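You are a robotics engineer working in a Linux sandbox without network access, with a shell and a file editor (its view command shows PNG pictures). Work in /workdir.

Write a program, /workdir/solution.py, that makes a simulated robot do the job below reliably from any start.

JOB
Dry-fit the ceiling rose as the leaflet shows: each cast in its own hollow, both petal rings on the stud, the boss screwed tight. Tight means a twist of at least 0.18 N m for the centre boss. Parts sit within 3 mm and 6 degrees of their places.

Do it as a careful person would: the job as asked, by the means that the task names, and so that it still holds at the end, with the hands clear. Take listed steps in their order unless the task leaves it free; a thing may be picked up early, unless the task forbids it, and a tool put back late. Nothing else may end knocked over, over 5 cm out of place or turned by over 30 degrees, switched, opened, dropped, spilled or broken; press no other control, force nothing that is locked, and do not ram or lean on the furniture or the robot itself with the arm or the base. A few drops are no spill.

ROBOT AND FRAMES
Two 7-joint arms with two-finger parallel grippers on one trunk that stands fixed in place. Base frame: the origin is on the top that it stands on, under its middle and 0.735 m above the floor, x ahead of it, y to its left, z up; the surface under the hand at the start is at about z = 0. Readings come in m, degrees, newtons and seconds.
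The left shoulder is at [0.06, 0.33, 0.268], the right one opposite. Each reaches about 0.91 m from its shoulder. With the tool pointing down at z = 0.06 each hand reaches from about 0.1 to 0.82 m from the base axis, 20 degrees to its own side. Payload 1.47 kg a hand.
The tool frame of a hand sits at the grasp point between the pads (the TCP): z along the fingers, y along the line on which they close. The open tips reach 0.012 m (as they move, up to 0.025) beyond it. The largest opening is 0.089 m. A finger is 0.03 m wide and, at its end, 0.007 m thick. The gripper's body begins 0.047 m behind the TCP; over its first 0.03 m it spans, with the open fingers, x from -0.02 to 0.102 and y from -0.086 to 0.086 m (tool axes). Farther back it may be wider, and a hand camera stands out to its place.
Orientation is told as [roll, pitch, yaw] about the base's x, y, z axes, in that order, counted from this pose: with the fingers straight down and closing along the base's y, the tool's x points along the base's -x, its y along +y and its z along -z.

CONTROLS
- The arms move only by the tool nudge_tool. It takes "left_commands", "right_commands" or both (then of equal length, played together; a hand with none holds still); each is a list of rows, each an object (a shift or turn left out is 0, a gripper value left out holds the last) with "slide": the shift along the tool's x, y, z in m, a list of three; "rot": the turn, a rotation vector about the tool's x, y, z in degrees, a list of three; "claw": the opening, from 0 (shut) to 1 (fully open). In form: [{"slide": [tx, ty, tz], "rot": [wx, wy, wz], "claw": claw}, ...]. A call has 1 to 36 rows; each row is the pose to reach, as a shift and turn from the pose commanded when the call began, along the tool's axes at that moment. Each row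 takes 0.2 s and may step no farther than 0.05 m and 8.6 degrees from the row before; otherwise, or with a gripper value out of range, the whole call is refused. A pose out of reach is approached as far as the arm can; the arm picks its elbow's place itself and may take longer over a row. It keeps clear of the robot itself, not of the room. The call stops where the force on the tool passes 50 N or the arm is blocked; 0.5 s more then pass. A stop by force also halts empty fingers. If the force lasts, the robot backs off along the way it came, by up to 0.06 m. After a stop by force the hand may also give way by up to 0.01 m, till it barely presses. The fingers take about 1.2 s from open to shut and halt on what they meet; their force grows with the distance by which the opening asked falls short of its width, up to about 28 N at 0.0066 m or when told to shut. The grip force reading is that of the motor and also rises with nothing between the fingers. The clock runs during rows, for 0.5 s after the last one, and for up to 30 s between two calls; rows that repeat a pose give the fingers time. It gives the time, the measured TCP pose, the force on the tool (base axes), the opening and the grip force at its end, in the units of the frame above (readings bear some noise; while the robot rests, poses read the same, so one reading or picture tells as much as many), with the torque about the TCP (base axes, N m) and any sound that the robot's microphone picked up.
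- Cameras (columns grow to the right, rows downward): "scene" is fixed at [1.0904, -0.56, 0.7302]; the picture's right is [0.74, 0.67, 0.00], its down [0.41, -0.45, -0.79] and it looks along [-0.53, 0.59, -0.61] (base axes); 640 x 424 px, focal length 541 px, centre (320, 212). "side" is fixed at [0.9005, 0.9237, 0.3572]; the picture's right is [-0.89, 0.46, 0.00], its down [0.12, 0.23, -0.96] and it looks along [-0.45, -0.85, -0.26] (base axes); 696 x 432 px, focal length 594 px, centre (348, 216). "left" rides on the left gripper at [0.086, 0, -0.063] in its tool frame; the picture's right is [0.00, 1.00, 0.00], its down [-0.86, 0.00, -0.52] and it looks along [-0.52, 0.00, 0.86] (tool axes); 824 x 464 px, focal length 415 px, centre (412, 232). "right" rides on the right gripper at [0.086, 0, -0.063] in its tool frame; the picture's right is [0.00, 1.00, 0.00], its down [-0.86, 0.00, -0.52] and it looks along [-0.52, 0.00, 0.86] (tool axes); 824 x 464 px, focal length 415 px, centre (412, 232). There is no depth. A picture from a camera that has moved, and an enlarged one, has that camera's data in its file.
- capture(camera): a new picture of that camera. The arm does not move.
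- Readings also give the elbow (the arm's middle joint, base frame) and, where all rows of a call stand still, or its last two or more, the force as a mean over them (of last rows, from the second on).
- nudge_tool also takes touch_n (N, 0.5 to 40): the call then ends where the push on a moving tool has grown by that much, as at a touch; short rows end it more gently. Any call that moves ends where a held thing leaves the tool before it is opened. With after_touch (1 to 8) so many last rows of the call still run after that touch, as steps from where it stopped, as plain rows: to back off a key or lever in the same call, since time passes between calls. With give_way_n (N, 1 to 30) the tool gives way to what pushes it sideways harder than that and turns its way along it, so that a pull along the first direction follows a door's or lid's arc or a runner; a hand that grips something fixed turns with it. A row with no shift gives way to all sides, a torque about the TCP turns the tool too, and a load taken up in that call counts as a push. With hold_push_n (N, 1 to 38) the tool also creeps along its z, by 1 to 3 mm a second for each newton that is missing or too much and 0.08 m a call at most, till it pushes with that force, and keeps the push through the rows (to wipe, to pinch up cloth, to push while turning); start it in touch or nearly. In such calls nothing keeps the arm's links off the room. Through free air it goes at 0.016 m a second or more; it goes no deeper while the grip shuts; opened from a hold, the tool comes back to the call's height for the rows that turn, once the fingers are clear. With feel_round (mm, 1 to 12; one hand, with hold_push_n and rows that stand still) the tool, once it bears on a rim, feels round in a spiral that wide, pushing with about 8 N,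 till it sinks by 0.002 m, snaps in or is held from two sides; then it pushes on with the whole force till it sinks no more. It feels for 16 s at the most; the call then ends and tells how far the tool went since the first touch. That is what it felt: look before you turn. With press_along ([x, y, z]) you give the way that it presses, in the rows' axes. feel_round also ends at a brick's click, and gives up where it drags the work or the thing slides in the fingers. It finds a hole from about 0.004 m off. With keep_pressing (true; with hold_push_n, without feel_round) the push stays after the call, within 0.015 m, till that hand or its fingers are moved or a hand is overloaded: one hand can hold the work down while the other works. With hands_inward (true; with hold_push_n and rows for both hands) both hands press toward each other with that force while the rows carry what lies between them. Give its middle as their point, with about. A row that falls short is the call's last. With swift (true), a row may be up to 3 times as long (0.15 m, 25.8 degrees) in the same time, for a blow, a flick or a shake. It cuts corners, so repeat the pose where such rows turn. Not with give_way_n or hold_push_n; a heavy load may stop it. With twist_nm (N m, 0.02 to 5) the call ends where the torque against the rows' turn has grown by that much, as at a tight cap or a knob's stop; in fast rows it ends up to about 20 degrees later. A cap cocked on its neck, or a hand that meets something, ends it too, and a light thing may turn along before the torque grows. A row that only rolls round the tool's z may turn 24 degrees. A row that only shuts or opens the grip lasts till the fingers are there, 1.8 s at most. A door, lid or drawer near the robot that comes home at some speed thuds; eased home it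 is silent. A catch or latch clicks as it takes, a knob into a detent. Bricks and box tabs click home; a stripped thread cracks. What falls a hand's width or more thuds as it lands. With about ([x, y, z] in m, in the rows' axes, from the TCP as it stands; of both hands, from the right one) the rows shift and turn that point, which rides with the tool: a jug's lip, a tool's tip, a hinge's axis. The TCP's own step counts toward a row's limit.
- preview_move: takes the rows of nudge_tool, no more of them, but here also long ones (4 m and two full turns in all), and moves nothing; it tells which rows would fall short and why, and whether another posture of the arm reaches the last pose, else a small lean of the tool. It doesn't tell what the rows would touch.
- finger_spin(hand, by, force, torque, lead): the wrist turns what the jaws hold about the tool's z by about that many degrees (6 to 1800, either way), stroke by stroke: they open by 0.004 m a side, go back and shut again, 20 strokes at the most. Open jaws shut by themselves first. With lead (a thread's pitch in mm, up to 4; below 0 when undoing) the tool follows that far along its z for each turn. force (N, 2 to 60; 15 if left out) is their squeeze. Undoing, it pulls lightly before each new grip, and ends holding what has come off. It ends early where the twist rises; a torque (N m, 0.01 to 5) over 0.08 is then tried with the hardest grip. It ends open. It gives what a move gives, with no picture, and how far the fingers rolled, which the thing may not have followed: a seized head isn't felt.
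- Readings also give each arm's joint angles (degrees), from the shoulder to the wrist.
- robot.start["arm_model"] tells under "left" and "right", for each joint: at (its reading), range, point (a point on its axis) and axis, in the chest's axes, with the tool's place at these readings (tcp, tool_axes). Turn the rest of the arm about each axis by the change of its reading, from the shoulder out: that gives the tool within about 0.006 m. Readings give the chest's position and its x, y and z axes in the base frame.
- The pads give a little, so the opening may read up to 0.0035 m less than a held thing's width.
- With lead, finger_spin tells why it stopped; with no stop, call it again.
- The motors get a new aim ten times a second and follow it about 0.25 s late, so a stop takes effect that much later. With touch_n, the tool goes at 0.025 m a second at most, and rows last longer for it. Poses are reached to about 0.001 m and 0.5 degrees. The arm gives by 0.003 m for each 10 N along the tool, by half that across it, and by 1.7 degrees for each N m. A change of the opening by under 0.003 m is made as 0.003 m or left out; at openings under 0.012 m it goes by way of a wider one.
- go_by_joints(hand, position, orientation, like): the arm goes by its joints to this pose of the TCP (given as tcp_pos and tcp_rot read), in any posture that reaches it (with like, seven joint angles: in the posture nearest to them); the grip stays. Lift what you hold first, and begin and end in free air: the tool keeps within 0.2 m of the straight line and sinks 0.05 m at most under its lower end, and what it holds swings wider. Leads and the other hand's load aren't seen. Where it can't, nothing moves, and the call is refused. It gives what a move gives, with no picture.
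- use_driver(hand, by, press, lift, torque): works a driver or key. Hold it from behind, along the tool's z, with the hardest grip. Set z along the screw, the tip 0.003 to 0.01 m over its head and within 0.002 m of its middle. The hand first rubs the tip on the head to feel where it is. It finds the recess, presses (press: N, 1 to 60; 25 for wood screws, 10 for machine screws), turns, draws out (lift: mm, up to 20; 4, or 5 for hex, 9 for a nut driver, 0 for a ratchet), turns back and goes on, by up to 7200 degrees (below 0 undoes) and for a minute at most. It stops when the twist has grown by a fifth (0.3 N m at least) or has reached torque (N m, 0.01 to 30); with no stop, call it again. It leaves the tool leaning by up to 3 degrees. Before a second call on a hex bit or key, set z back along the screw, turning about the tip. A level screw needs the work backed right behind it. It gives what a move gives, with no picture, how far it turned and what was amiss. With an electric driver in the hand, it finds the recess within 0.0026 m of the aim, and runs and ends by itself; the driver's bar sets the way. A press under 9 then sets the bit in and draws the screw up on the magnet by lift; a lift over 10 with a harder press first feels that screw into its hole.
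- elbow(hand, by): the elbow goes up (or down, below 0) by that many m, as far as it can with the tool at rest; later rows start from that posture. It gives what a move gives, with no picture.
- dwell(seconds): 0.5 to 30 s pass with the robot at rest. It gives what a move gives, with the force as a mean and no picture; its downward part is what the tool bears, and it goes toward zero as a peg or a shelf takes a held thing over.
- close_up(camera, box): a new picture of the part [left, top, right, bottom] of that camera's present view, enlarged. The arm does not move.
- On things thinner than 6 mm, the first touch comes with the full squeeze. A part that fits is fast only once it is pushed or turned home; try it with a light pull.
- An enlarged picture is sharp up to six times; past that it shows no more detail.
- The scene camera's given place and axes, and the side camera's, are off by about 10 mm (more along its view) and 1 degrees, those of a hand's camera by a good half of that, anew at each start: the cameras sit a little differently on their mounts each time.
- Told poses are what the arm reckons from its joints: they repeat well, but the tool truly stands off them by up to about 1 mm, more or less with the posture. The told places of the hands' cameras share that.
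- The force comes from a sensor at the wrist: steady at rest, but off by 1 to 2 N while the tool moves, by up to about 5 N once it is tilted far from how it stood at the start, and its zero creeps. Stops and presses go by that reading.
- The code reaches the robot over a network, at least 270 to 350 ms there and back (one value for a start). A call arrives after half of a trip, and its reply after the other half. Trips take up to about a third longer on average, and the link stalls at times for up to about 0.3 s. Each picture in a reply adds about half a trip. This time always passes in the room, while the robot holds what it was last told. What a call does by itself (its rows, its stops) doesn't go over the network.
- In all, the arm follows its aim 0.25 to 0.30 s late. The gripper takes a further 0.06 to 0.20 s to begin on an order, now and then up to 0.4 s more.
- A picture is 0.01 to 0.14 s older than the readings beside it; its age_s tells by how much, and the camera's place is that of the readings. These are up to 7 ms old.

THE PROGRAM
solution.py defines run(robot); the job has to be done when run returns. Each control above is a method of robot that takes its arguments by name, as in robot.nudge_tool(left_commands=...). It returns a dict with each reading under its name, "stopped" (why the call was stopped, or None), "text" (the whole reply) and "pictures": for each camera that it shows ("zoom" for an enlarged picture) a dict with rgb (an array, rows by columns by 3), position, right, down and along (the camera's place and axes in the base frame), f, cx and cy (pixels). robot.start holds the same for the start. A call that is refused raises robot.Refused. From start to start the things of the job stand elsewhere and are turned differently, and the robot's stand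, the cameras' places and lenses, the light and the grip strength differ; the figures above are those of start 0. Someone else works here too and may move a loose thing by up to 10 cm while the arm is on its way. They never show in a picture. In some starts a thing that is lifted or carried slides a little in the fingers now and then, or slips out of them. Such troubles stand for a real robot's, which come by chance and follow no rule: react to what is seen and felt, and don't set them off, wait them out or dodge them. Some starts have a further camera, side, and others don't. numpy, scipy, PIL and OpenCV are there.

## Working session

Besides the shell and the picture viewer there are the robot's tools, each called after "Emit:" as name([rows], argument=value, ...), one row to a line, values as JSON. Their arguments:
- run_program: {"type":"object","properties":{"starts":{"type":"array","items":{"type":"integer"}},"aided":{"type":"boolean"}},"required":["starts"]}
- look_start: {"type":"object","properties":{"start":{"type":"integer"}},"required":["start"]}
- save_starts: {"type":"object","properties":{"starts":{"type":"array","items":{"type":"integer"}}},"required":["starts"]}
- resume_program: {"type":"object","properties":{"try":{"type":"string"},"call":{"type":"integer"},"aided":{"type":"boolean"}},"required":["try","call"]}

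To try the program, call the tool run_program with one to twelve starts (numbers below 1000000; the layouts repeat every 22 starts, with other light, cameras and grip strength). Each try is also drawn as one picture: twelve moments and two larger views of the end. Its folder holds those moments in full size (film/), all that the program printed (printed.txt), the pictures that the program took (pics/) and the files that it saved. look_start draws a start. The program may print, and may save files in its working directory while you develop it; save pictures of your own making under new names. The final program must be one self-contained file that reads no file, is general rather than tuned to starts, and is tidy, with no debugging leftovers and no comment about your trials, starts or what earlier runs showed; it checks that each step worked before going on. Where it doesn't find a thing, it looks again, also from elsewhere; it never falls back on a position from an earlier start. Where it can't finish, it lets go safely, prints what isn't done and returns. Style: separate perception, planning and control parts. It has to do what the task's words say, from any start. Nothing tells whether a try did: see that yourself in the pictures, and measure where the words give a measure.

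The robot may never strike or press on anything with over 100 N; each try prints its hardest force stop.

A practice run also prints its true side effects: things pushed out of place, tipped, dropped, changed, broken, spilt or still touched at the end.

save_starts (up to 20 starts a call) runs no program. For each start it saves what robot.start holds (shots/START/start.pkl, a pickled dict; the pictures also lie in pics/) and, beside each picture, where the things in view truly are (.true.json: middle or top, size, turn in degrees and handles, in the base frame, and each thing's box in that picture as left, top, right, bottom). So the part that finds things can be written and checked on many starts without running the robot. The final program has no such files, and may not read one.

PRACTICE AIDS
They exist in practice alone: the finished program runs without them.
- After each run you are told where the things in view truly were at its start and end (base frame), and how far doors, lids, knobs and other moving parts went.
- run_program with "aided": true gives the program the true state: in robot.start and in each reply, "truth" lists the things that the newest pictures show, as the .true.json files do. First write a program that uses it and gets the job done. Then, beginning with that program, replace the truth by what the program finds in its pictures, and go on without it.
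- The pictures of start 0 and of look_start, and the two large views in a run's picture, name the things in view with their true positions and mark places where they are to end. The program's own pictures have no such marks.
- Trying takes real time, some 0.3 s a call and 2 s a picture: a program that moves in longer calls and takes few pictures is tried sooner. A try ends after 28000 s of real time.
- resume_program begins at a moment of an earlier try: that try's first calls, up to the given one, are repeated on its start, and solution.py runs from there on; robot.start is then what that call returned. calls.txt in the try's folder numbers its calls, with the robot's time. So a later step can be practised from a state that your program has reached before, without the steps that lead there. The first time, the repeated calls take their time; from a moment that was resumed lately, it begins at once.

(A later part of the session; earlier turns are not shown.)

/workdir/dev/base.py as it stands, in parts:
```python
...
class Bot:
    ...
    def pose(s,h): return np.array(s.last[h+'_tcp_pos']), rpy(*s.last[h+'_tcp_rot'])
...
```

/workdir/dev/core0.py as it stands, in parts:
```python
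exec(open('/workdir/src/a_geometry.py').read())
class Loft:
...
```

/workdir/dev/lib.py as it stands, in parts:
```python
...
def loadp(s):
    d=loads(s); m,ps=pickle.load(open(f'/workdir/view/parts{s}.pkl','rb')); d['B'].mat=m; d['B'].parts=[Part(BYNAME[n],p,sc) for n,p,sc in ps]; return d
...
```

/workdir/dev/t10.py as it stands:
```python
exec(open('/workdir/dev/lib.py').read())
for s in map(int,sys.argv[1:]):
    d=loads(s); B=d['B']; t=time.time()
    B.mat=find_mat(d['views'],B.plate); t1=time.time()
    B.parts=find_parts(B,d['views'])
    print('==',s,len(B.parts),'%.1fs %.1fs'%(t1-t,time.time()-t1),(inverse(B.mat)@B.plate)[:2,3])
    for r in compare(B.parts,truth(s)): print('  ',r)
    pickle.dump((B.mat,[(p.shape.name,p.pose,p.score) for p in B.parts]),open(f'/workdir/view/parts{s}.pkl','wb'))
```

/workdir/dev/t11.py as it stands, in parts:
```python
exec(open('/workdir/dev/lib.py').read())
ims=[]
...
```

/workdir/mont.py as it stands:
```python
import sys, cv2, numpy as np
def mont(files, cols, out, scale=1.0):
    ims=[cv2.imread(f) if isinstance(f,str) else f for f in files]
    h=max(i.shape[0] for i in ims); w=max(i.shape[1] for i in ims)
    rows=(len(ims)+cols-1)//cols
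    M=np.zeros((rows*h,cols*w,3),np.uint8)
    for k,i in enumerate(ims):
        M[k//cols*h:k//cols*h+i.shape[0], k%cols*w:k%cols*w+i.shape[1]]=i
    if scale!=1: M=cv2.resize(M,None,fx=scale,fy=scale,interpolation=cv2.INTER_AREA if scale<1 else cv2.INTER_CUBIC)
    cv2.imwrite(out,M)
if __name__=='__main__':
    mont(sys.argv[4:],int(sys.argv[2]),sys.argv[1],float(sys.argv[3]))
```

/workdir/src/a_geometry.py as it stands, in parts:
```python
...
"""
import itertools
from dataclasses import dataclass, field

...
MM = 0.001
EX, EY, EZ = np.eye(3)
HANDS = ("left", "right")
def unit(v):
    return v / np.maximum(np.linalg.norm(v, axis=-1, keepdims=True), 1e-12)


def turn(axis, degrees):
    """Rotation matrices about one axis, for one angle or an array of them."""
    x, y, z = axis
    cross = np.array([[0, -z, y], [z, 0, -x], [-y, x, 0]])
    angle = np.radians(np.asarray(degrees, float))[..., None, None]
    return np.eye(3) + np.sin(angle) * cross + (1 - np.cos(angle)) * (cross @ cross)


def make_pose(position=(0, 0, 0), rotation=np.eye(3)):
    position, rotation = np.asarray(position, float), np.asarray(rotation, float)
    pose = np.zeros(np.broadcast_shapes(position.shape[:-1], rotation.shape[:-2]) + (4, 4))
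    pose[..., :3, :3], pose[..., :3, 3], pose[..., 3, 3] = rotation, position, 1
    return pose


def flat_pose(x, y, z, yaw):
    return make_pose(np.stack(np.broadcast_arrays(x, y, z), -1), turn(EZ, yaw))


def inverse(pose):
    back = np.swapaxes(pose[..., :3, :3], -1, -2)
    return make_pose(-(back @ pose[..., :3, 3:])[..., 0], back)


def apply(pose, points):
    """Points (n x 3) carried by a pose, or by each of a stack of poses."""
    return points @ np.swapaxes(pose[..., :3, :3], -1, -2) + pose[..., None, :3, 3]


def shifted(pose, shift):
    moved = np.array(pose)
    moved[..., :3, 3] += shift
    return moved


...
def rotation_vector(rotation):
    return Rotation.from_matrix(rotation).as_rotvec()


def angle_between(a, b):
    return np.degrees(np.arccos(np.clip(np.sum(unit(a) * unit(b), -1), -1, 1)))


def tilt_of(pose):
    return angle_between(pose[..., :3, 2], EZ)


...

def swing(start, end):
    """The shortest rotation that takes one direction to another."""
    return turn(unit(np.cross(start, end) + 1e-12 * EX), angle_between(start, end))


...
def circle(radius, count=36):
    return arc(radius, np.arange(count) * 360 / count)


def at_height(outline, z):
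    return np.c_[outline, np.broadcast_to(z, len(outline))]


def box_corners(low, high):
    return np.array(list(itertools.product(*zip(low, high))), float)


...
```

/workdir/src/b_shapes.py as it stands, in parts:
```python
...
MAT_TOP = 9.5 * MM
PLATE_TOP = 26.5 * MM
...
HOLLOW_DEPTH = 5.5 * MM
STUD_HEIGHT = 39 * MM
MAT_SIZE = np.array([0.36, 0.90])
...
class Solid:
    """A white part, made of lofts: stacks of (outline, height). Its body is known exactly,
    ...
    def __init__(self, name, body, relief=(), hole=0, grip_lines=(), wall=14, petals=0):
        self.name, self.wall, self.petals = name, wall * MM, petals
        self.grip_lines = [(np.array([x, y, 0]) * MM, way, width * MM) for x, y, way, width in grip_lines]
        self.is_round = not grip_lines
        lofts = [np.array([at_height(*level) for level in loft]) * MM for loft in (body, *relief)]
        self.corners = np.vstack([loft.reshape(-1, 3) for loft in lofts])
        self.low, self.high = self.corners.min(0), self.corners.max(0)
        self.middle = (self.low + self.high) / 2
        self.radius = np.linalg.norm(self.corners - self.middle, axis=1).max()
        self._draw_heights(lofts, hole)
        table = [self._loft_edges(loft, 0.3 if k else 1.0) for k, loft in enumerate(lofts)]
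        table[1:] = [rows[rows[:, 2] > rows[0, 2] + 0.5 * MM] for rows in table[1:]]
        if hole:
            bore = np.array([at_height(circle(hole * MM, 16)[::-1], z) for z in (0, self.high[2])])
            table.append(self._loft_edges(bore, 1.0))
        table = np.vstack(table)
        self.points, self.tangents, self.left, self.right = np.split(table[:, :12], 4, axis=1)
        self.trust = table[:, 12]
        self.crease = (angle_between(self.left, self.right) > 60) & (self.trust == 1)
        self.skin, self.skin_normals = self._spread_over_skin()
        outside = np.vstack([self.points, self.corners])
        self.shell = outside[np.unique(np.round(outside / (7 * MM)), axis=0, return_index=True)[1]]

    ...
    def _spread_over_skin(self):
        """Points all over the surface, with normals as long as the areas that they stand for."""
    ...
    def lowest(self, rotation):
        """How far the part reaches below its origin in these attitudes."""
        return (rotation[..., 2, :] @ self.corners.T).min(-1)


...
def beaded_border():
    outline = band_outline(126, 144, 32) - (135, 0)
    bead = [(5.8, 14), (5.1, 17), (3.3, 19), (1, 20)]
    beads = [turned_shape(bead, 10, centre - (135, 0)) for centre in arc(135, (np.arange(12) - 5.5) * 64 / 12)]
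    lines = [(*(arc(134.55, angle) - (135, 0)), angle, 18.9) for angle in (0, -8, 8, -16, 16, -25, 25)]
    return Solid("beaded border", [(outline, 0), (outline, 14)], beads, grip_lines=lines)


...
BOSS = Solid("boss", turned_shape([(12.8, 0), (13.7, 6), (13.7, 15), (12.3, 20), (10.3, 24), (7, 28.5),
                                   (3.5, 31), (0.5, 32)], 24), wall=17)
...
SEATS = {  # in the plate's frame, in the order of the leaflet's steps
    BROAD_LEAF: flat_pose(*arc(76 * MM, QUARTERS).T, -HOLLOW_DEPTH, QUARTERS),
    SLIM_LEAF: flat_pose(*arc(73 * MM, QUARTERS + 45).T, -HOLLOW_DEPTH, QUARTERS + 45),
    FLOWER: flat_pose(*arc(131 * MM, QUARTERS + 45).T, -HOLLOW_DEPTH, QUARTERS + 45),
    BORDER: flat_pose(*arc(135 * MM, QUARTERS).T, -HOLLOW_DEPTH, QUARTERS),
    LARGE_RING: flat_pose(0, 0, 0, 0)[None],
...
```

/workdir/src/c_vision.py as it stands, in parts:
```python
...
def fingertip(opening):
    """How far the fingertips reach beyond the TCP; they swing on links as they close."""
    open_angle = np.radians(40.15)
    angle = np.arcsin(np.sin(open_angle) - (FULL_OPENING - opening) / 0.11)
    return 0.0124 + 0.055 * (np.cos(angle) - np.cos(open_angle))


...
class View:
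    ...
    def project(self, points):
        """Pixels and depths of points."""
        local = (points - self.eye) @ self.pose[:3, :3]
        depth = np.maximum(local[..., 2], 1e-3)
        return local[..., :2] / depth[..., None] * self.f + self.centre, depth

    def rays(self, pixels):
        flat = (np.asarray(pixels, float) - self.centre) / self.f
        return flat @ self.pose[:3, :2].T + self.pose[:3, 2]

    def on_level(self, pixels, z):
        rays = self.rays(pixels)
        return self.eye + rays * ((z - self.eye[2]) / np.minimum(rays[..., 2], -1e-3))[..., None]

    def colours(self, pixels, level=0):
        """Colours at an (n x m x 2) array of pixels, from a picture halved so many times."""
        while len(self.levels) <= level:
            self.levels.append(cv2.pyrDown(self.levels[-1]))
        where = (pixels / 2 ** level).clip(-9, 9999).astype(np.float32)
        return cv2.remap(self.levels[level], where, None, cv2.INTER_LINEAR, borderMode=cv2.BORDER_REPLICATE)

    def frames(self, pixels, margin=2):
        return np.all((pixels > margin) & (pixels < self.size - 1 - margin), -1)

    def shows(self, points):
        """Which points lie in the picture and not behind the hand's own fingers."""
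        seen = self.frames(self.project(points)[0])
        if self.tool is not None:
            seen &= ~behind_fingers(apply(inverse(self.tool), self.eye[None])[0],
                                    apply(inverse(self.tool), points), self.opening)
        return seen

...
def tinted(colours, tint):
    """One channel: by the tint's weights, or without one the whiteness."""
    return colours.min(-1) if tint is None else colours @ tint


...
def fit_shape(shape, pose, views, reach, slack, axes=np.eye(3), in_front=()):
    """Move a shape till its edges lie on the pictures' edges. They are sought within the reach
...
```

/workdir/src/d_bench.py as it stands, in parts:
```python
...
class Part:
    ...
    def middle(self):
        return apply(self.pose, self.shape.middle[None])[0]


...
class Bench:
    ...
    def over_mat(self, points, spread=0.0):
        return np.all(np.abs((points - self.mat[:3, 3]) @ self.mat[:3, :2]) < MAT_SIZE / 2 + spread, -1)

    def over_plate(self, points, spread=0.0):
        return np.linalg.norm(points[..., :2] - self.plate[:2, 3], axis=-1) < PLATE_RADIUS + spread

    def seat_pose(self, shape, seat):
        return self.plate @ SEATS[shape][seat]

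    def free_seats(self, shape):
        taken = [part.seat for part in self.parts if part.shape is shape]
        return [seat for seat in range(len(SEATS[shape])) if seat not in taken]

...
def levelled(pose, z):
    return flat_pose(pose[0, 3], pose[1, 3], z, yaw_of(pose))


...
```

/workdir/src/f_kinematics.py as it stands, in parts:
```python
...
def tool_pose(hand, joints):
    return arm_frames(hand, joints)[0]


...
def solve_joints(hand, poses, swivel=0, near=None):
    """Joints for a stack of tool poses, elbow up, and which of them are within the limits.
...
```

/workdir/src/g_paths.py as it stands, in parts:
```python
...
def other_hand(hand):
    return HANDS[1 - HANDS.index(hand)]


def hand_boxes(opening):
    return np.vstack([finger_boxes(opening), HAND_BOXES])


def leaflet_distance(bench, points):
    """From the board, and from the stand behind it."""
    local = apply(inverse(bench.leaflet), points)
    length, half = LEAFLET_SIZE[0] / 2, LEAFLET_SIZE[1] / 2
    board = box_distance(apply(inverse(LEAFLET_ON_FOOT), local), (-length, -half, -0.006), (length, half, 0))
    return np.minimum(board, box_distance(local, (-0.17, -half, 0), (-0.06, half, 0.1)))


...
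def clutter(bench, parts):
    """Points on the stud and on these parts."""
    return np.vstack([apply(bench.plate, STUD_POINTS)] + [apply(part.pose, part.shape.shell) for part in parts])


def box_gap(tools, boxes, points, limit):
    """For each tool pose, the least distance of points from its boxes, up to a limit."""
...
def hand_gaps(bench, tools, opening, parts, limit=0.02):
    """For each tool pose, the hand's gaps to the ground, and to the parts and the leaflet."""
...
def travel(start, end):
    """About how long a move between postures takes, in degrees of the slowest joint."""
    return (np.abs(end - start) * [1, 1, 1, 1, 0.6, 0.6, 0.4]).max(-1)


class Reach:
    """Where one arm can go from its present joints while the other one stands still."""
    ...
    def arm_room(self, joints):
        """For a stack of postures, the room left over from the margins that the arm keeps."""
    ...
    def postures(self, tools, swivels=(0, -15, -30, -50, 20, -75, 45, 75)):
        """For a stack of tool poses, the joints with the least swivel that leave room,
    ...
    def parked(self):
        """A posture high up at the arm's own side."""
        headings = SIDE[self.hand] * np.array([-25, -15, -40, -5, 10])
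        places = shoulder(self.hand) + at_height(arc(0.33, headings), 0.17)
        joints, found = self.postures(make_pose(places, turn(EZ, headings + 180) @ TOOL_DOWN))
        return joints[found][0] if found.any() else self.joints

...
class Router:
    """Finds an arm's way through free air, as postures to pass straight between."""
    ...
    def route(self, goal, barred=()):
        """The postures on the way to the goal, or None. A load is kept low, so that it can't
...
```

View /workdir/view/a.png

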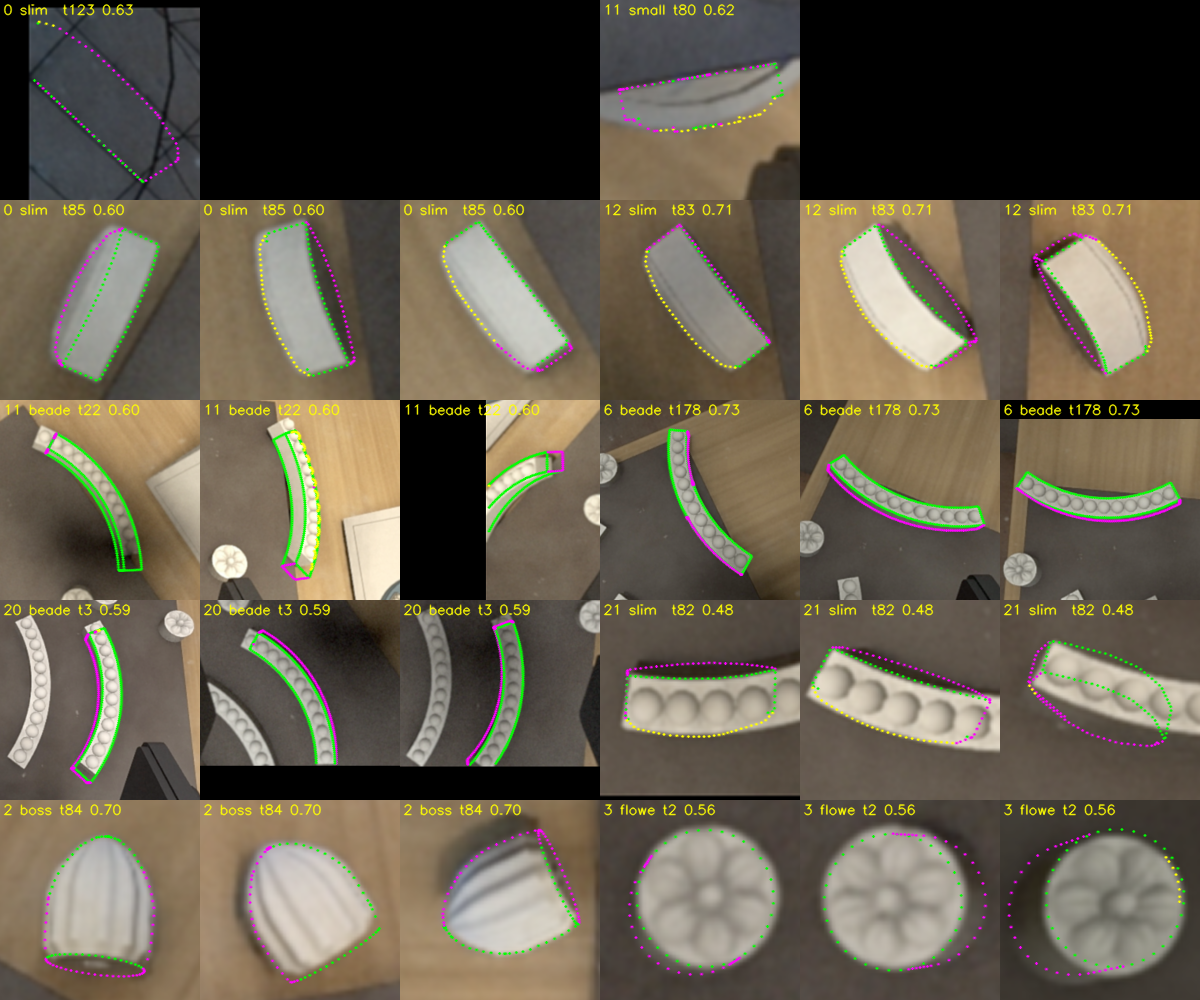

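```bash
cd /workdir; cat > src/e_parts.py <<'E'


# ======================================================================================
# Perception: the loose and the seated parts
# ======================================================================================

@dataclass
class Spot:
    """A white patch in a picture, and about where its middle lies."""
    view: View
    outline: np.ndarray
    pixel: np.ndarray
    place: np.ndarray
    sharpness: float

    def __post_init__(self):
        self.area = cv2.contourArea(self.outline)
        self.corner = self.outline.min(0) - 12
        self.mask = np.zeros((self.outline.max(0) + 12 - self.corner)[::-1], np.float32)
        cv2.fillPoly(self.mask, [self.outline - self.corner], 1)

    def holds(self, pixels):
        where = (pixels - self.corner).reshape(-1, pixels.shape[-2], 2).astype(np.float32)
        return cv2.remap(self.mask, where, None, cv2.INTER_LINEAR).reshape(pixels.shape[:-1])

    def looks_like_plaster(self):
        around = cv2.dilate(self.mask, np.ones((21, 21))) - cv2.dilate(self.mask, np.ones((7, 7)))
        inside, outside = (self.view.colours(np.argwhere(mask)[None, ::1 + int(mask.sum()) // 500, ::-1] + self.corner)[0]
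                           for mask in (self.mask, around))
        red, _, blue = np.median(inside, 0)
        return 0.55 * red < blue < 1.3 * red and np.median(inside.min(1)) > 1.15 * np.median(outside.min(1))


def behind_leaflet(bench, eye, point):
    return leaflet_distance(bench, np.linspace(point, eye, 80)).min() < 3 * MM


def white_spots(view, bench):
    """Whole patches of a part's size that are whiter than what is round them, at any brightness."""
    white = np.log(tinted(view.levels[0], None) + 12)
    slope = np.hypot(*np.gradient(cv2.GaussianBlur(white, (0, 0), 1)))
    spots = []
    for level in np.arange(3.7, 5.5, 0.12):
        for outline in cv2.findContours((white > level).astype(np.uint8), cv2.RETR_LIST, cv2.CHAIN_APPROX_NONE)[0]:
            if len(outline) < 40 or cv2.contourArea(outline, oriented=True) > -100:
                continue
            moments, outline = cv2.moments(outline), outline[:, 0]
            pixel = np.array([moments["m10"], moments["m01"]]) / moments["m00"]
            place = view.on_level(pixel, bench.ground(view.on_level(pixel, PLATE_TOP)) + 12 * MM)
            area = moments["m00"] * (view.project(place)[1] / view.f) ** 2
            sharpness = np.percentile(slope[outline[:, 1], outline[:, 0]], 25)
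            if 250e-6 < area < 5500e-6 and sharpness > 0.02 and view.frames(outline).all():
                spots.append(Spot(view, outline, pixel, place, sharpness))
    kept = []
    for spot in sorted(spots, key=lambda spot: -spot.sharpness * np.sqrt(spot.area)):
        if (not any(other.holds(spot.outline[::5]).max() + spot.holds(other.outline[::5]).max() for other in kept)
                and bench.over_mat(spot.place, 0.25) and spot.looks_like_plaster()
                and not behind_leaflet(bench, view.eye, spot.place)):
            kept.append(spot)
    return [spot for spot in kept if view.shows(view.on_level(spot.outline[::3], spot.place[2])).all()]


def shown_skin(shape, rotations, to_eye):
    """The areas of a part's skin that face the eye, and how brightly they are lit from above."""
    normals = shape.skin_normals @ np.swapaxes(rotations, -1, -2)
    return (normals @ to_eye).clip(0), (0.15 + 1.4 * unit(normals)[..., 2]).clip(0, 1)


def overlap(spot, shape, poses):
    """How well a part in these poses accounts for a spot: its lit side in it, and nothing left over."""
    areas, light = shown_skin(shape, poses[..., :3, :3], -spot.view.rays(spot.pixel))
    pixels, depth = spot.view.project(apply(poses, shape.skin))
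    inside = spot.holds(pixels) * areas
    filled = np.sum(inside * (spot.view.f / depth) ** 2, -1) / spot.area
    return np.sum(inside * light, -1) / np.sum(areas * light, -1) * np.minimum(filled, 1)


def resting_poses(spot, shape, bench):
    """Groups of poses in which a part would make this spot: seated, standing, tipped or fallen over."""
    def under_spot(rotations, ground):
        weights = np.prod(shown_skin(shape, rotations, -spot.view.rays(spot.pixel)), 0)
        bright = np.sum(shape.skin @ np.swapaxes(rotations, 1, 2) * weights[..., None], 1) / weights.sum(1)[:, None]
        heights = ground - shape.lowest(rotations) + bright[:, 2]
        return make_pose(spot.view.on_level(np.tile(spot.pixel, (len(heights), 1)), heights) - bright, rotations)

    yaws = turn(EZ, np.arange(0, 360, 10))
    standing, ground = yaws[:1] if shape.is_round else yaws, bench.ground(spot.place)
    yield under_spot(standing, ground)
    for rolls in [[90], [160]] if shape.is_round else [[90, -90], [130, -130], [179]]:
        yield under_spot(np.vstack([yaws @ turn(EX, roll) for roll in rolls]), ground)
    local = apply(inverse(bench.mat), spot.place[None])[0, :2]
    for axis in np.flatnonzero(np.abs(np.abs(local) - MAT_SIZE / 2) < 0.7 * shape.radius):
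        edge = np.cross(EZ, bench.mat[:3, axis] * np.sign(local[axis]))
        yield under_spot(np.vstack([turn(edge, tilt) @ standing for tilt in (10, 22, 34)]), 0)
    if bench.over_plate(spot.place, shape.radius):
        yield bench.plate @ SEATS[shape]
        yield under_spot(turn(EX, 2) @ standing, ground - HOLLOW_DEPTH / 2)


def attitude_gap(shape, poses, pose):
    """By how many degrees poses are turned from a pose; round parts may spin freely."""
    axes = [2] if shape.is_round else [0, 2]
    return np.max([angle_between(poses[..., :3, axis], pose[:3, axis]) for axis in axes], 0)


def odds_of(pose):
    """Parts mostly stand level."""
    return np.interp(tilt_of(pose), [0, 0.5, 45, 60, 180], [1, 0.94, 0.94, 0.9, 0.85])


def plain_bottom(part, view):
    """1 unless the picture shows relief where the part's flat bottom would have to be."""
    if angle_between(part.pose[:3, 2], part.middle - view.eye) > 60:
        return 1
    bottom = part.shape.skin[part.shape.skin[:, 2] == 0]
    pairs = apply(part.pose, bottom[:, None] + at_height(circle(1.2 * MM, 4), 0))
    white = np.log(tinted(view.colours(view.project(pairs)[0]), None) + 12)
    return np.interp(np.median(np.ptp(white, axis=1)), [0.04, 0.1], [1, 0.6])


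def turn_to_petals(part, view):
    """A round part's pose with its x axis along a petal."""
    shape, angles = part.shape, np.arange(0, 360, 2.5)
    rings = apply(part.pose, np.array([at_height(arc(radius, angles), z) for radius, z in shape.petal_rings]))
    white = np.log(tinted(view.colours(view.project(rings)[0]), None) + 12)
    wave = np.sum((white - white.mean()) * view.shows(rings) * np.exp(1j * shape.petals * np.radians(angles)))
    return part.pose @ make_pose(rotation=turn(EZ, np.degrees(np.angle(wave)) / shape.petals))


def witnesses(bench, views, place, count=3):
    """The views that show a place best: from near, from above and from different sides."""
    ring = place + at_height(circle(0.02, 6), 0)
    views = [view for view in views if view.shows(ring).mean() > 0.6 and not behind_leaflet(bench, view.eye, place)]
    to_eye = np.reshape([view.eye - place for view in views], (-1, 3))
    merit = unit(to_eye)[:, 2] ** 2 * [view.f for view in views] / np.linalg.norm(to_eye, axis=1)
    chosen = []
    while len(chosen) < min(count, len(views)):
        chosen.append(merit.argmax())
        merit *= (0.1 + angle_between(to_eye, to_eye[chosen[-1]]) / 25).clip(0, 1)
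        merit[chosen] = 0
    return [views[k] for k in chosen]


def refit(part, views, others=()):
    """The part as these views show it, near its pose so far. One that stands level stays so."""
    slack = (5, 5, 0.1, 0.1, 0.1, 10) if tilt_of(part.pose) < 0.5 else (5, 5, 1.5, 8, 8, 10)
    near = [other for other in others if np.linalg.norm(other.middle - part.middle) < other.shape.radius + 0.05]
    fit = max((fit_shape(part.shape, part.pose @ slide, views, 4 * MM, slack, in_front=near) for slide in part.shape.slides),
              key=lambda fit: fit.score)
    found = Part(part.shape, levelled(fit.pose, part.pose[2, 3]) if slack[2] < 1 else fit.pose)
    found.score = fit.score * plain_bottom(found, views[0])
    if part.shape.petals and tilt_of(found.pose) < 45:
        found.pose = turn_to_petals(found, views[0])
    return found


def identify(spot, bench, views):
    """The part that a spot most likely is, or None."""
    guesses = []
    for shape in SEATS:
        for poses in resting_poses(spot, shape, bench):
            merit = overlap(spot, shape, poses) * odds_of(poses)
            for _ in range(4):
                guesses.append(Part(shape, poses[merit.argmax()], merit.max()))
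                merit[attitude_gap(shape, poses, guesses[-1].pose) < 40] = 0
    guesses.sort(key=lambda guess: -guess.score)
    views = [spot.view] + [view for view in witnesses(bench, views, spot.place) if view is not spot.view][:2]
    found = [refit(guess, views) for guess in guesses[:10] if guess.score > max(0.4, 0.8 * guesses[0].score)]
    for part in found:
        part.score *= odds_of(part.pose) * np.sqrt(overlap(spot, part.shape, part.pose))
    return max(found, key=lambda part: part.score, default=None)


def accounts_for(part, spot):
    return spot.holds(spot.view.project(apply(part.pose, part.shape.skin))[0]).mean() > 0.1


def find_parts(bench, views, known=()):
    """The parts that the views show, besides the known ones."""
    spots = [spot for view in views for spot in white_spots(view, bench)]
    spots.sort(key=lambda spot: np.linalg.norm(spot.view.eye - spot.place) / unit(spot.view.eye - spot.place)[2] ** 2)
    parts = list(known)
    for spot in spots:
        rivals = [part for part in parts if accounts_for(part, spot)]
        if all(part.score < 0.65 and part not in known for part in rivals):
            best = identify(spot, bench, views)
            if best and best.score > max([0.4] + [part.score for part in rivals]):
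                parts = [part for part in parts if part not in rivals] + [best]
    return parts[len(known):]
E
python3 - <<'E'
p='/workdir/src/b_shapes.py'; s=open(p).read()
s=s.replace('''        self.is_round = not grip_lines
''','''        self.is_round = not grip_lines
        self.slides = [np.eye(4)]  # moves that leave it looking much the same
''')
s=s.replace('''        self.skin, self.skin_normals = self._spread_over_skin()
''','''        self.skin, self.skin_normals = self._spread_over_skin()
        self.petal_rings = [(share * self.high[0], self.high[2] - 1.5 * MM) for share in (0.5, 0.6, 0.7)]
''')
s=s.replace('''    return Solid("beaded border", [(outline, 0), (outline, 14)], beads, grip_lines=lines)
''','''    border = Solid("beaded border", [(outline, 0), (outline, 14)], beads, grip_lines=lines)
    border.slides = [flat_pose(*(arc(135 * MM, angle) - (135 * MM, 0)), 0, angle) for angle in (0, -3, 3, -6, 6)]
    border.trust *= np.where(border.trust < 1, 0.4, np.where(np.abs(border.tangents[:, 0]) > 0.8, 4, 1))
    return border
''')
open(p,'w').write(s)
E
(python3 dev/t10.py 0 1 2 3 4 5 6 7 8 9 10 > view/o1.txt & python3 dev/t10.py 11 12 13 14 15 16 17 18 19 20 21 > view/o2.txt; wait); cat view/o1.txt view/o2.txt
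```

```text
== 0 20 2.9s 8.8s [-0.0102  0.0001]
   slim leaf cast [0.301 0.421 0.01 ] tilt 90 -> slim leaf sc 0.57 e [ 0.1 -0.8 -0.3] dyaw -1 dtilt -5
   boss [0.674 0.416 0.026] t0 sc 0.81 | large [0.384 0.274 0.016] t0 sc 0.64 | slim  [ 0.123 -0.221  0.01 ] t66 sc 0.48 | small [0.385 0.359 0.016] t0 sc 0.62
== 1 19 2.7s 8.8s [-0.0103  0.0008]
   boss [0.344 0.365 0.025] t0 sc 0.87 | large [0.385 0.175 0.016] t0 sc 0.72 | small [0.415 0.251 0.016] t0 sc 0.83
== 2 20 3.0s 8.0s [-0.0099 -0.0008]
   boss [0.542 0.415 0.014] t84 sc 0.67 | broad [0.155 0.251 0.021] t81 sc 0.45 | large [0.386 0.176 0.016] t0 sc 0.78 | small [0.385 0.261 0.016] t0 sc 0.76
== 3 19 3.0s 16.7s [-0.0103 -0.0002]
   broad leaf cast [0.6   0.165 0.019] tilt 0 -> broad leaf sc 0.69 e [2.6 1.6 0.5] dyaw -1 dtilt 0
   flower cast [ 0.534 -0.52   0.015] tilt 26 -> flower sc 0.63 e [ 3.  -0.2  0.7] dyaw 0 dtilt 0
   beaded border cast [ 0.615 -0.335  0.019] tilt 0 -> beaded border sc 0.73 e [ 2.6 -0.4  0.5] dyaw -0 dtilt 0
   beaded border cast [ 0.547 -0.335  0.019] tilt 0 -> beaded border sc 0.68 e [ 2.8 -1.   0.5] dyaw -0 dtilt 0
   broad leaf cast [0.49  0.165 0.019] tilt 0 -> broad leaf sc 0.58 e [3.  1.1 0.5] dyaw 0 dtilt 0
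   flower cast [ 0.427 -0.474  0.019] tilt 0 -> flower sc 0.55 e [ 2.4 -0.6 -0. ] dyaw 0 dtilt 0
   boss [0.563 0.362 0.025] t0 sc 0.66 | large [0.388 0.176 0.016] t0 sc 0.64 | small [0.386 0.261 0.016] t0 sc 0.64
== 4 19 3.0s 7.7s [-0.01  0.  ]
   boss [0.449 0.282 0.025] t0 sc 0.85 | large [0.386 0.047 0.016] t0 sc 0.70 | small [0.399 0.182 0.016] t0 sc 0.67
== 5 19 2.9s 16.3s [-0.0108 -0.0006]
   beaded border cast [ 0.626 -0.391  0.019] tilt 0 -> beaded border sc 0.65 e [ 3.1 -0.1  0.6] dyaw -0 dtilt 5
   flower cast [ 0.559 -0.509  0.019] tilt 0 -> flower sc 0.68 e [ 2.6  0.1 -2. ] dyaw 0 dtilt 3
   beaded border cast [ 0.547 -0.335  0.019] tilt 0 -> beaded border sc 0.55 e [1.  0.5 0.5] dyaw 1 dtilt 0
   broad leaf cast [0.49  0.24  0.019] tilt 0 -> broad leaf sc 0.52 e [0.8 2.3 0.5] dyaw -1 dtilt 0
   boss [0.524 0.364 0.026] t0 sc 0.73 | large [0.406 0.153 0.016] t0 sc 0.78 | small [0.391 0.283 0.016] t0 sc 0.60
== 6 19 3.0s 6.6s [-0.01    0.0002]
   boss [ 0.242 -0.135  0.026] t0 sc 0.67 | large [ 0.291 -0.1    0.016] t0 sc 0.78 | small [ 0.231 -0.04   0.016] t0 sc 0.79
== 7 19 2.5s 9.7s [-0.01   -0.0001]
   boss [0.499 0.375 0.025] t0 sc 0.63 | large [0.384 0.175 0.016] t0 sc 0.74 | small [0.397 0.287 0.016] t0 sc 0.60
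== 8 20 2.8s 6.7s [-0.0098 -0.0005]
   boss [0.418 0.381 0.025] t0 sc 0.86 | flowe [0.72  0.605 0.015] t92 sc 0.41 | large [0.386 0.225 0.016] t0 sc 0.73 | small [0.402 0.316 0.016] t0 sc 0.82
== 9 20 2.6s 12.9s [-0.0102  0.0005]
   flower cast [ 0.669 -0.574  0.019] tilt 0 -> flower sc 0.67 e [-1.2 -2.8 -0. ] dyaw 0 dtilt 0
   broad leaf cast [0.49  0.065 0.019] tilt 0 -> broad leaf sc 0.63 e [ 0.2 -2.5  0.5] dyaw -2 dtilt 0
   boss [0.382 0.271 0.025] t0 sc 0.67 | large [0.384 0.074 0.016] t0 sc 0.68 | large [0.121 0.155 0.029] t72 sc 0.65 | small [0.385 0.159 0.016] t0 sc 0.68
== 10 19 2.8s 8.9s [-0.0096 -0.0009]
   slim leaf cast [0.672 0.398 0.018] tilt 18 -> slim leaf sc 0.59 e [-0.9 -1.3 -0.7] dyaw -0 dtilt -3
   flower cast [ 0.448 -0.467  0.019] tilt 0 -> flower sc 0.55 e [-0.6 -1.4 -0. ] dyaw 0 dtilt 0
   flower cast [ 0.383 -0.52   0.015] tilt 27 -> flower sc 0.58 e [-0.6 -3.3 -2.4] dyaw 0 dtilt -4
   beaded border cast [ 0.411 -0.335  0.019] tilt 0 -> beaded border sc 0.59 e [-0.4 -2.2  0.5] dyaw -0 dtilt 0
   boss [0.429 0.322 0.026] t0 sc 0.87 | large [0.384 0.174 0.016] t0 sc 0.74 | small [0.409 0.25  0.016] t0 sc 0.76
== 11 20 2.7s 15.4s [-0.0105 -0.0001]
   flower cast [ 0.925 -0.325  0.019] tilt 0 -> flower sc 0.56 e [ 0.8 -0.8  0. ] dyaw 0 dtilt 0
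   flower cast [ 0.884 -0.409  0.019] tilt 0 -> flower sc 0.59 e [-0.4 -0.3 -0. ] dyaw 0 dtilt 0
   slim leaf cast [0.494 0.109 0.019] tilt 0 -> slim leaf sc 0.73 e [-0.3 -0.3  2. ] dyaw 0 dtilt 10
   boss [0.157 0.06  0.025] t0 sc 0.80 | large [ 0.29  -0.099  0.016] t0 sc 0.66 | small [ 0.23  -0.04   0.016] t0 sc 0.62 | small [-0.008  0.048  0.02 ] t80 sc 0.59
== 12 19 2.9s 7.9s [-0.0098  0.0001]
   slim leaf cast [0.297 0.295 0.01 ] tilt 90 -> slim leaf sc 0.69 e [-1.8  1.2 -0.4] dyaw 179 dtilt -7
   boss [0.426 0.323 0.026] t0 sc 0.81 | large [0.399 0.195 0.016] t0 sc 0.77 | small [0.384 0.261 0.016] t0 sc 0.77
== 13 19 3.0s 15.2s [-0.0105 -0.0002]
   beaded border cast [ 0.547 -0.335  0.019] tilt 0 -> beaded border sc 0.57 e [ 0.9 -1.   0.5] dyaw 0 dtilt 0
   boss [0.621 0.421 0.013] t87 sc 0.70 | large [0.398 0.155 0.016] t0 sc 0.64 | small [0.401 0.295 0.016] t0 sc 0.56
== 14 19 3.0s 7.1s [-0.0101  0.0005]
   slim leaf cast [0.311 0.397 0.011] tilt 0 -> slim leaf sc 0.78 e [-0.3 -0.3  1.6] dyaw -0 dtilt 8
   boss [0.676 0.35  0.025] t0 sc 0.85 | large [0.385 0.175 0.016] t0 sc 0.81 | small [0.408 0.268 0.016] t0 sc 0.81
== 15 19 2.9s 7.0s [-0.0114 -0.0004]
   boss [0.33  0.238 0.024] t1 sc 0.74 | large [0.397 0.144 0.016] t0 sc 0.79 | small [0.387 0.261 0.016] t0 sc 0.76
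== 16 19 2.8s 6.0s [-0.0099  0.0001]
   boss [0.295 0.246 0.012] t86 sc 0.74 | large [0.385 0.175 0.016] t0 sc 0.66 | small [0.385 0.26  0.016] t0 sc 0.64
== 17 20 2.8s 12.9s [-0.0103  0.0002]
   boss [0.586 0.381 0.026] t0 sc 0.84 | broad [0.133 0.195 0.021] t79 sc 0.46 | large [0.403 0.153 0.016] t0 sc 0.62 | small [0.402 0.256 0.016] t0 sc 0.55
== 18 19 2.6s 7.1s [-0.0115 -0.0003]
   boss [0.425 0.319 0.026] t0 sc 0.83 | large [0.385 0.175 0.016] t0 sc 0.69 | small [0.418 0.25  0.016] t0 sc 0.72
== 19 19 2.7s 8.6s [-0.0094 -0.0002]
   slim leaf cast [0.287 0.388 0.011] tilt 130 -> slim leaf sc 0.71 e [0.2 0.3 0.1] dyaw 0 dtilt -5
   boss [0.522 0.369 0.026] t0 sc 0.81 | large [0.384 0.177 0.016] t0 sc 0.66 | small [0.384 0.261 0.016] t0 sc 0.65
== 20 19 2.7s 7.6s [-0.0099 -0.0001]
   boss [ 0.22  -0.19   0.013] t84 sc 0.67 | large [ 0.289 -0.099  0.016] t0 sc 0.66 | small [ 0.216 -0.002  0.016] t0 sc 0.65
== 21 19 2.8s 7.6s [-0.0094 -0.0004]
   slim leaf cast [0.426 0.376 0.019] tilt 0 -> slim leaf sc 0.81 e [-0.6  0.5  0.9] dyaw -1 dtilt 7
   boss [0.367 0.313 0.025] t0 sc 0.82 | large [0.385 0.176 0.016] t0 sc 0.74 | small [0.385 0.26  0.016] t0 sc 0.75
```

```bash
cd /workdir; cat > src/h_grasps.py <<'E'


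# ======================================================================================
# Planning: how to hold a part, and where to take it
# ======================================================================================

APPROACH = 0.07       # the hand comes in, and leaves, so far along its fingers
LIFT = 0.035          # a part is raised so far, and hovers so far over where it goes
RELEASE_SPARE = 8 * MM


def backed(tools, distance):
    return tools @ make_pose(-distance * EZ)


def tool_tilt(tools):
    return angle_between(tools[..., :3, 2], -EZ)


def entry_depth(shape):
    """How far a part goes down from where it enters its hollow, or meets the stud, to its seat."""
    return HOLLOW_DEPTH if len(SEATS[shape]) > 1 else STUD_HEIGHT - SEATS[shape][0, 2, 3]


def hover_height(shape):
    return max(LIFT, entry_depth(shape) + 15 * MM)


@dataclass
class Grips:
    """Ways to hold a part: the tool's poses in the part's frame, the widths there, and their costs."""
    poses: np.ndarray
    widths: np.ndarray
    costs: np.ndarray

    def __getitem__(self, k):
        return Grips(self.poses[k], self.widths[k], self.costs[k])


@functools.cache
def all_grips(shape):
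    """The pads lie on the part's walls along a grip line. The hand may be pitched about that line,
    set aside along the pads, and take the part higher or lower than its seat just allows."""
    floor = 2 * MM + (HOLLOW_DEPTH if len(SEATS[shape]) > 1 else 0.2 * (shape.wall - 6 * MM))
    lines = shape.grip_lines or [(np.zeros(3), way, 2 * shape.high[0]) for way in range(0, 180, 15)]
    rows = []
    for (point, way, width), flip, pitch, aside, rise in itertools.product(
            lines, (-90, 90), (0, 10, -10, 20, -20, 30, -30, 45, -45, 60, -60), (0, 11, -11), (0, 1, 2, -4)):
        rotation = turn(EZ, way + flip) @ turn(EY, pitch) @ TOOL_DOWN
        tip = point + (floor + rise * MM) * EZ - aside * MM * rotation[:, 0]
        stays_on_pad = abs(aside * MM + (shape.wall - floor - rise * MM) * rotation[2, 0]) < 15 * MM
        if floor + rise * MM > MM and stays_on_pad:
            cost = abs(aside) / 25 + 0.2 * max(rise, 0) - 0.05 * min(rise, 0) + abs(point[1]) / 0.08 + (width > 3 * shape.high[1])
            rows.append((make_pose(tip - fingertip(width) * rotation[:, 2], rotation), width, cost))
    grips = Grips(*map(np.array, zip(*rows)))
    return grips[box_gap(grips.poses, HAND_BOXES, shape.shell, 0.01) >= 0.01]


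def lowest_of_hand(tools, widths):
    corners = np.array([[box_corners(*box) for box in hand_boxes(width)] for width in np.unique(widths)])
    own = corners.reshape(len(corners), -1, 3)[np.unique(widths, return_inverse=True)[1]]
    return apply(tools, own)[..., 2].min(-1)


def hand_costs(bench, tools, widths, spare, parts, least=1.4 * MM):
    """The cost of coming close to things on the way in and as the fingers move; infinite at a touch."""
    costs = np.zeros(len(tools))
    for width, (back, gape) in itertools.product(
            np.unique(widths), [(0, 0), (0, spare), (0.015, spare), (0.04, spare), (APPROACH, spare)]):
        k = np.flatnonzero((widths == width) & np.isfinite(costs))
        if len(k):
            ground, things = hand_gaps(bench, backed(tools[k], back), min(width + gape, FULL_OPENING), parts, 8 * MM)
            touch = np.minimum(ground, things) < least
            costs[k] = np.where(touch, np.inf, np.maximum(costs[k], (8 * MM - things) / (4 * MM)))
    return costs


def arm_costs(reach, tools, costs, rise):
    """Add the cost of the arm's posture. Also give its joints when backed off, and when raised."""
    costs, (drawn_back, raised) = np.array(costs), np.zeros((2, len(tools), 7))
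    k = np.flatnonzero(np.isfinite(costs))
    joints, found = reach.postures(tools[k])
    costs[k], k, joints = np.where(found, costs[k], np.inf), k[found], joints[found]
    if len(k):
        for store, poses in ((drawn_back, backed(tools[k], APPROACH)), (raised, shifted(tools[k], rise * EZ))):
            store[k], solved = solve_joints(reach.hand, poses, near=joints)
            costs[k[~solved | (reach.arm_room(store[k]) < -MM)]] = np.inf
        cramped = (12 - np.minimum(joints - JOINT_LOW, JOINT_HIGH - joints).min(1)).clip(0) / 10
        costs[k] += np.abs(joints[:, 2]) / 80 + cramped + (20 - np.abs(joints[:, 5])).clip(0) / 10
    return costs, drawn_back, raised


@dataclass
class Pick:
    """A grip, the opening to come in with, and the posture to come in from."""
    hand: str
    grip: np.ndarray
    width: float
    opening: float
    joints: np.ndarray


@dataclass
class Drop:
    """Where a part is let go, in which seat if any, and the posture that holds it above there."""
    pose: np.ndarray
    seat: int
    joints: np.ndarray


class Transfers:
    """Plans how an arm takes a part to a seat, or else to a better place on the mat."""

    def __init__(self, bench, reaches, failed=()):
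        """Failed are the tool's poses in grips that have not worked."""
        self.bench, self.reaches, self.failed = bench, reaches, failed

    def picks(self, reach, part, grips):
        """The grips by which the arm can take the part, cheapest first, with openings and postures."""
        tools, others = part.pose @ grips.poses, self.bench.others(part)
        usable = tool_tilt(tools) < 62
        grips, tools = grips[usable], tools[usable]
        wide = hand_costs(self.bench, tools, grips.widths, 16 * MM, others)
        narrow = wide + 0.7
        tight = wide > 0.7
        narrow[tight] = hand_costs(self.bench, tools[tight], grips.widths[tight], 8 * MM, others) + 0.7
        costs = grips.costs + np.minimum(wide, narrow) + tool_tilt(tools) / 30
        for failed in self.failed:
            costs += 2 * close_poses(tools, failed, 0.02, 12)
        costs, joints, _ = arm_costs(reach, tools, costs, LIFT)
        costs += travel(reach.joints, joints) / 400
        costs -= close_poses(backed(tools, APPROACH), tool_pose(reach.hand, reach.joints), 0.01, 7)
        openings = np.minimum(grips.widths + np.where(wide <= narrow, 16 * MM, 8 * MM), FULL_OPENING)
        k = np.argsort(costs)[:np.isfinite(costs).sum()]
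        return Grips(grips.poses, grips.widths, costs)[k], openings[k], joints[k]

    def seatings(self, reach, shape, grips, others, start_joints, least=1.4 * MM):
        """The cheapest way to a free seat, as cost, number of the grip and drop."""
        box = np.array([[shape.low, shape.high]])
        loose = [apply(other.pose, other.shape.shell) for other in others if other.seat is None]
        turns = flat_pose(0, 0, 0, np.linspace(0, 360, shape.likenesses, endpoint=False))
        goals = [(seat, self.bench.seat_pose(shape, seat) @ turned) for seat in self.bench.free_seats(shape) for turned in turns]
        seats, poses = map(np.array, zip(*goals))
        blocked = box_gap(poses, box, np.vstack([np.zeros((0, 3)), *loose]), MM) < 0
        k, goal = (index.ravel() for index in np.indices((len(grips.costs), len(goals))))
        tools = poses[goal] @ grips.poses[k]
        near = [other for other in others if self.bench.over_plate(other.middle, 0.15)]
        costs = hand_costs(self.bench, tools, grips.widths[k], RELEASE_SPARE, near, least) + np.where(blocked[goal], np.inf, 0)
        costs, _, joints = arm_costs(reach, tools, costs + grips.costs[k] + tool_tilt(tools) / 15, hover_height(shape))
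        costs += travel(start_joints[k], joints) / 200
        best = costs.argmin()
        return costs[best], k[best], Drop(poses[goal[best]], seats[goal[best]], joints[best])

    def to_seat(self, part):
        """The best pick and drop that seat the part at one go, or None."""
        grips = all_grips(part.shape)
        pitch = tool_tilt(grips.poses)
        floor = lowest_of_hand(grips.poses, grips.widths)
        plain = (pitch < 1) & (grips.costs == np.minimum.accumulate(grips.costs * 0 + grips.costs))
        plain = (pitch < 1) & (np.abs(floor - floor[0]) < 0.1 * MM)
        pitched = (pitch > 1) & (pitch < (31 if len(SEATS[part.shape]) > 1 else 21) * (part.shape is not BOSS))
        best = (np.inf, None)
        for tier in (plain, pitched & (floor > floor[0] - 0.55 * MM)):
            for reach in self.reaches if best[0] > 2 and tier.any() else ():
                options, openings, joints = self.picks(reach, part, grips[tier])
                if len(joints):
                    cost, k, drop = self.seatings(reach, part.shape, options[:60], self.bench.others(part), joints)
                    if cost < best[0]:
                        best = cost, (Pick(reach.hand, options.poses[k], options.widths[k], openings[k], joints[k]), drop)
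        return best[1]

    def free_places(self, shape, others):
        """Level poses on the mat with room round them."""
        x, y = (np.linspace(-half, half, int(half / 0.02)) for half in MAT_SIZE / 2 - 0.035)
        poses = self.bench.mat @ flat_pose(*map(np.ravel, np.meshgrid(x, y, 0, np.arange(0, 360, 30))))
        corners = apply(poses, box_corners(shape.low, shape.high)[::2])
        poses = poses[self.bench.over_mat(corners, -0.015).all(1)]
        rim = apply(self.bench.plate, PLATE_RIM.points)
        points = np.vstack([rim - 0.01 * EZ, clutter(self.bench, others)])
        gaps = box_gap(poses, np.array([[shape.low, shape.high]]), points, 0.025)
        return poses[(gaps >= 0.025) & ~self.bench.over_plate(poses[:, :3, 3])]

    def rests(self, reach, part, grips, others):
        """Ways to set the part down, cheap ones first, as the grip's number, the drop and the part at rest.
        Let go with a slight lean it settles on its bottom; one that is bottom up is first laid on its side."""
        shape, options = part.shape, []
        for lean in [0, 15, -15, 30, -30] + [90, -90] * bool(tilt_of(part.pose) > 110):
            rotations = Rotation.from_rotvec(grips.poses[:, :3, 1] * np.radians(lean)).as_matrix()
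            tools = make_pose(rotation=rotations) @ grips.poses
            heights = np.maximum(-shape.lowest(rotations), 2 * MM - lowest_of_hand(tools, grips.widths))
            sideways = abs(lean) == 90
            fall = heights + (shape.lowest(rotations) if sideways else rotations[:, 2] @ shape.middle - shape.middle[2])
            costs = grips.costs + fall / (3 * MM) + tool_tilt(tools) / 30 + 5 * sideways
            options += [(costs[k], k, make_pose(heights[k] * EZ, rotations[k]), sideways)
                        for k in np.flatnonzero((fall < 9 * MM) & (tool_tilt(tools) < 62))]
        places = self.free_places(shape, others)
        detour = np.linalg.norm(places[:, None, :3, 3] - [self.bench.plate[:3, 3], part.middle], axis=-1) @ [4, 2]
        for _, k, attitude, sideways in sorted(options, key=lambda option: option[0])[:10]:
            tools = places @ attitude @ grips.poses[k]
            costs = hand_costs(self.bench, tools, np.full(len(tools), grips.widths[k]), RELEASE_SPARE, others)
            costs, _, joints = arm_costs(reach, tools, costs + detour, LIFT)
            costs += np.linalg.norm(rotation_vector(places[:, :3, :3] @ attitude[:3, :3] @ part.pose[:3, :3].T), axis=1) / 6
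            for _ in range(4):
                n = costs.argmin()
                if np.isfinite(costs[n]):
                    drop = Drop(places[n] @ attitude, None, joints[n])
                    yield k, drop, Part(shape, drop.pose if sideways else places[n])
                    costs[close_poses(places, places[n], 0.1, 70)] = np.inf

    def to_mat(self, part):
        """A pick and a drop that bring the part to where it can be seated from, or nearer to upright."""
        others = self.bench.others(part)
        options = [(reach, *self.picks(reach, part, all_grips(part.shape))) for reach in self.reaches]
        for reach, grips, openings, joints in sorted((option for option in options if len(option[3])),
                                                     key=lambda option: option[1].costs[0]):
            for k, drop, at_rest in self.rests(reach, part, grips, others):
                afterwards = Transfers(replace(self.bench, parts=[*others, at_rest]), self.reaches)
                if tilt_of(at_rest.pose) > 45 or afterwards.to_seat(at_rest):
                    return Pick(reach.hand, grips.poses[k], grips.widths[k], openings[k], joints[k]), drop
        return None
E
python3 - <<'E'
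p='/workdir/src/h_grasps.py'; s=open(p).read()
s=s.replace("        plain = (pitch < 1) & (grips.costs == np.minimum.accumulate(grips.costs * 0 + grips.costs))\n","")
open(p,'w').write(s)
p='/workdir/src/a_geometry.py'; s=open(p).read()
s=s.replace("import itertools\nfrom dataclasses import dataclass, field","import functools\nimport itertools\nfrom dataclasses import dataclass, field, replace")
s=s.replace('''def swing(start, end):''','''def close_poses(poses, pose, distance, degrees):
    """Whether poses lie within a distance and a turn of a pose."""
    cosine = (np.sum(poses[..., :3, :3] * pose[:3, :3], (-1, -2)) - 1) / 2
    return (np.linalg.norm(poses[..., :3, 3] - pose[:3, 3], axis=-1) < distance) & (cosine > np.cos(np.radians(degrees)))


def swing(start, end):''')
open(p,'w').write(s)
p='/workdir/src/b_shapes.py'; s=open(p).read()
s=s.replace('''        self.slides = [np.eye(4)]''','''        self.likenesses = (petals or 12) if self.is_round else 1  # turns in which it sits alike
        self.slides = [np.eye(4)]''')
open(p,'w').write(s)
E
cat > dev/t12.py <<'E'
exec(open('/workdir/dev/lib.py').read())
for s in map(int,sys.argv[1:]):
    d=loadp(s); B=d['B']; J=dict(d['joints']); T0=time.time(); out=[]
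    for h in HANDS: J[h]=Reach(B,h,J[h],J[other_hand(h)]).parked()
    for shape in SEATS:
        while B.free_seats(shape):
            R=[Reach(B,h,J[h],J[other_hand(h)]) for h in HANDS]; P=Transfers(B,R); t=time.time()
            parts=sorted(B.loose(shape),key=lambda p:-p.score*odds_of(p.pose)**3)[:len(B.free_seats(shape))]
            plan=None
            for f in (P.to_seat,P.to_mat):
                for part in parts:
                    plan=f(part)
                    if plan: break
                if plan: break
            if not plan: out.append(f'NO PLAN {shape.name} {[(p.middle,round(tilt_of(p.pose))) for p in parts]}'); break
            pick,drop=plan; t=time.time()-t
            a,b=tool_tilt(part.pose@pick.grip),tool_tilt(drop.pose@pick.grip)
            tag=f"{pick.hand[0]}{shape.name[:2]}"
            if a>1 or b>1 or drop.seat is None: tag+=f"(t{tilt_of(part.pose):.0f} {a:.0f}>{b:.0f}{' STAGE lean %.0f'%tilt_of(drop.pose) if drop.seat is None else ''})"
            if pick.opening-pick.width<.01: tag+='n'
            if pick.width>3*shape.high[1]: tag+='E'
            if max(abs(pick.joints[2]),abs(drop.joints[2]))>20: tag+=f"[sw{pick.joints[2]:.0f},{drop.joints[2]:.0f}]"
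            if t>1.5: tag+=f"<{t:.0f}s>"
            r=R[HANDS.index(pick.hand)]
            p1=Router(r,pick.opening).route(pick.joints)
            ql=solve_joints(pick.hand,shifted(part.pose@pick.grip,LIFT*EZ)[None],near=pick.joints)[0][0]
            B.parts.remove(part)
            p2=Router(Reach(B,pick.hand,ql,J[other_hand(pick.hand)]),pick.width,Part(shape,inverse(pick.grip))).route(drop.joints)
            if p1 is None: tag+=' NOROUTE1'
            if p2 is None: tag+=' NOROUTE2'
            else:
                zm=tool_pose(pick.hand,p2)[:,2,3].max()
                if zm>.125: tag+=f'^{zm:.2f}'
            out.append(tag)
            B.parts.append(Part(shape,drop.pose if drop.seat is not None or tilt_of(drop.pose)>45 else levelled(drop.pose,MAT_TOP),1,drop.seat))
    print(s,'%.0fs'%(time.time()-T0),' '.join(out),flush=True)
E
python3 dev/t12.py 0 6
```

```text
0 10s lbr lbr lbr lbr lsl lsl lsl NO PLAN slim leaf [(array([0.3011, 0.4202, 0.0097]), 85)] rfl<2s> rfl rfl rfl(t31 4>30) rbe rbe lbe rbe lla lsm lbo
6 13s rbr rbr rbr rbr rsl rsl rsl NO PLAN slim leaf [(array([ 0.1177, -0.0398,  0.0099]), 88)] rfl rfl rfl(t0 20>20) rfl(t4 47>45 STAGE lean 0)[sw-50,0]<3s> rfl rbe rbe(t0 10>10) rbe NO PLAN beaded border [(array([ 0.9256, -0.4178,  0.0167]), 4)] rla rsm lbo
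```

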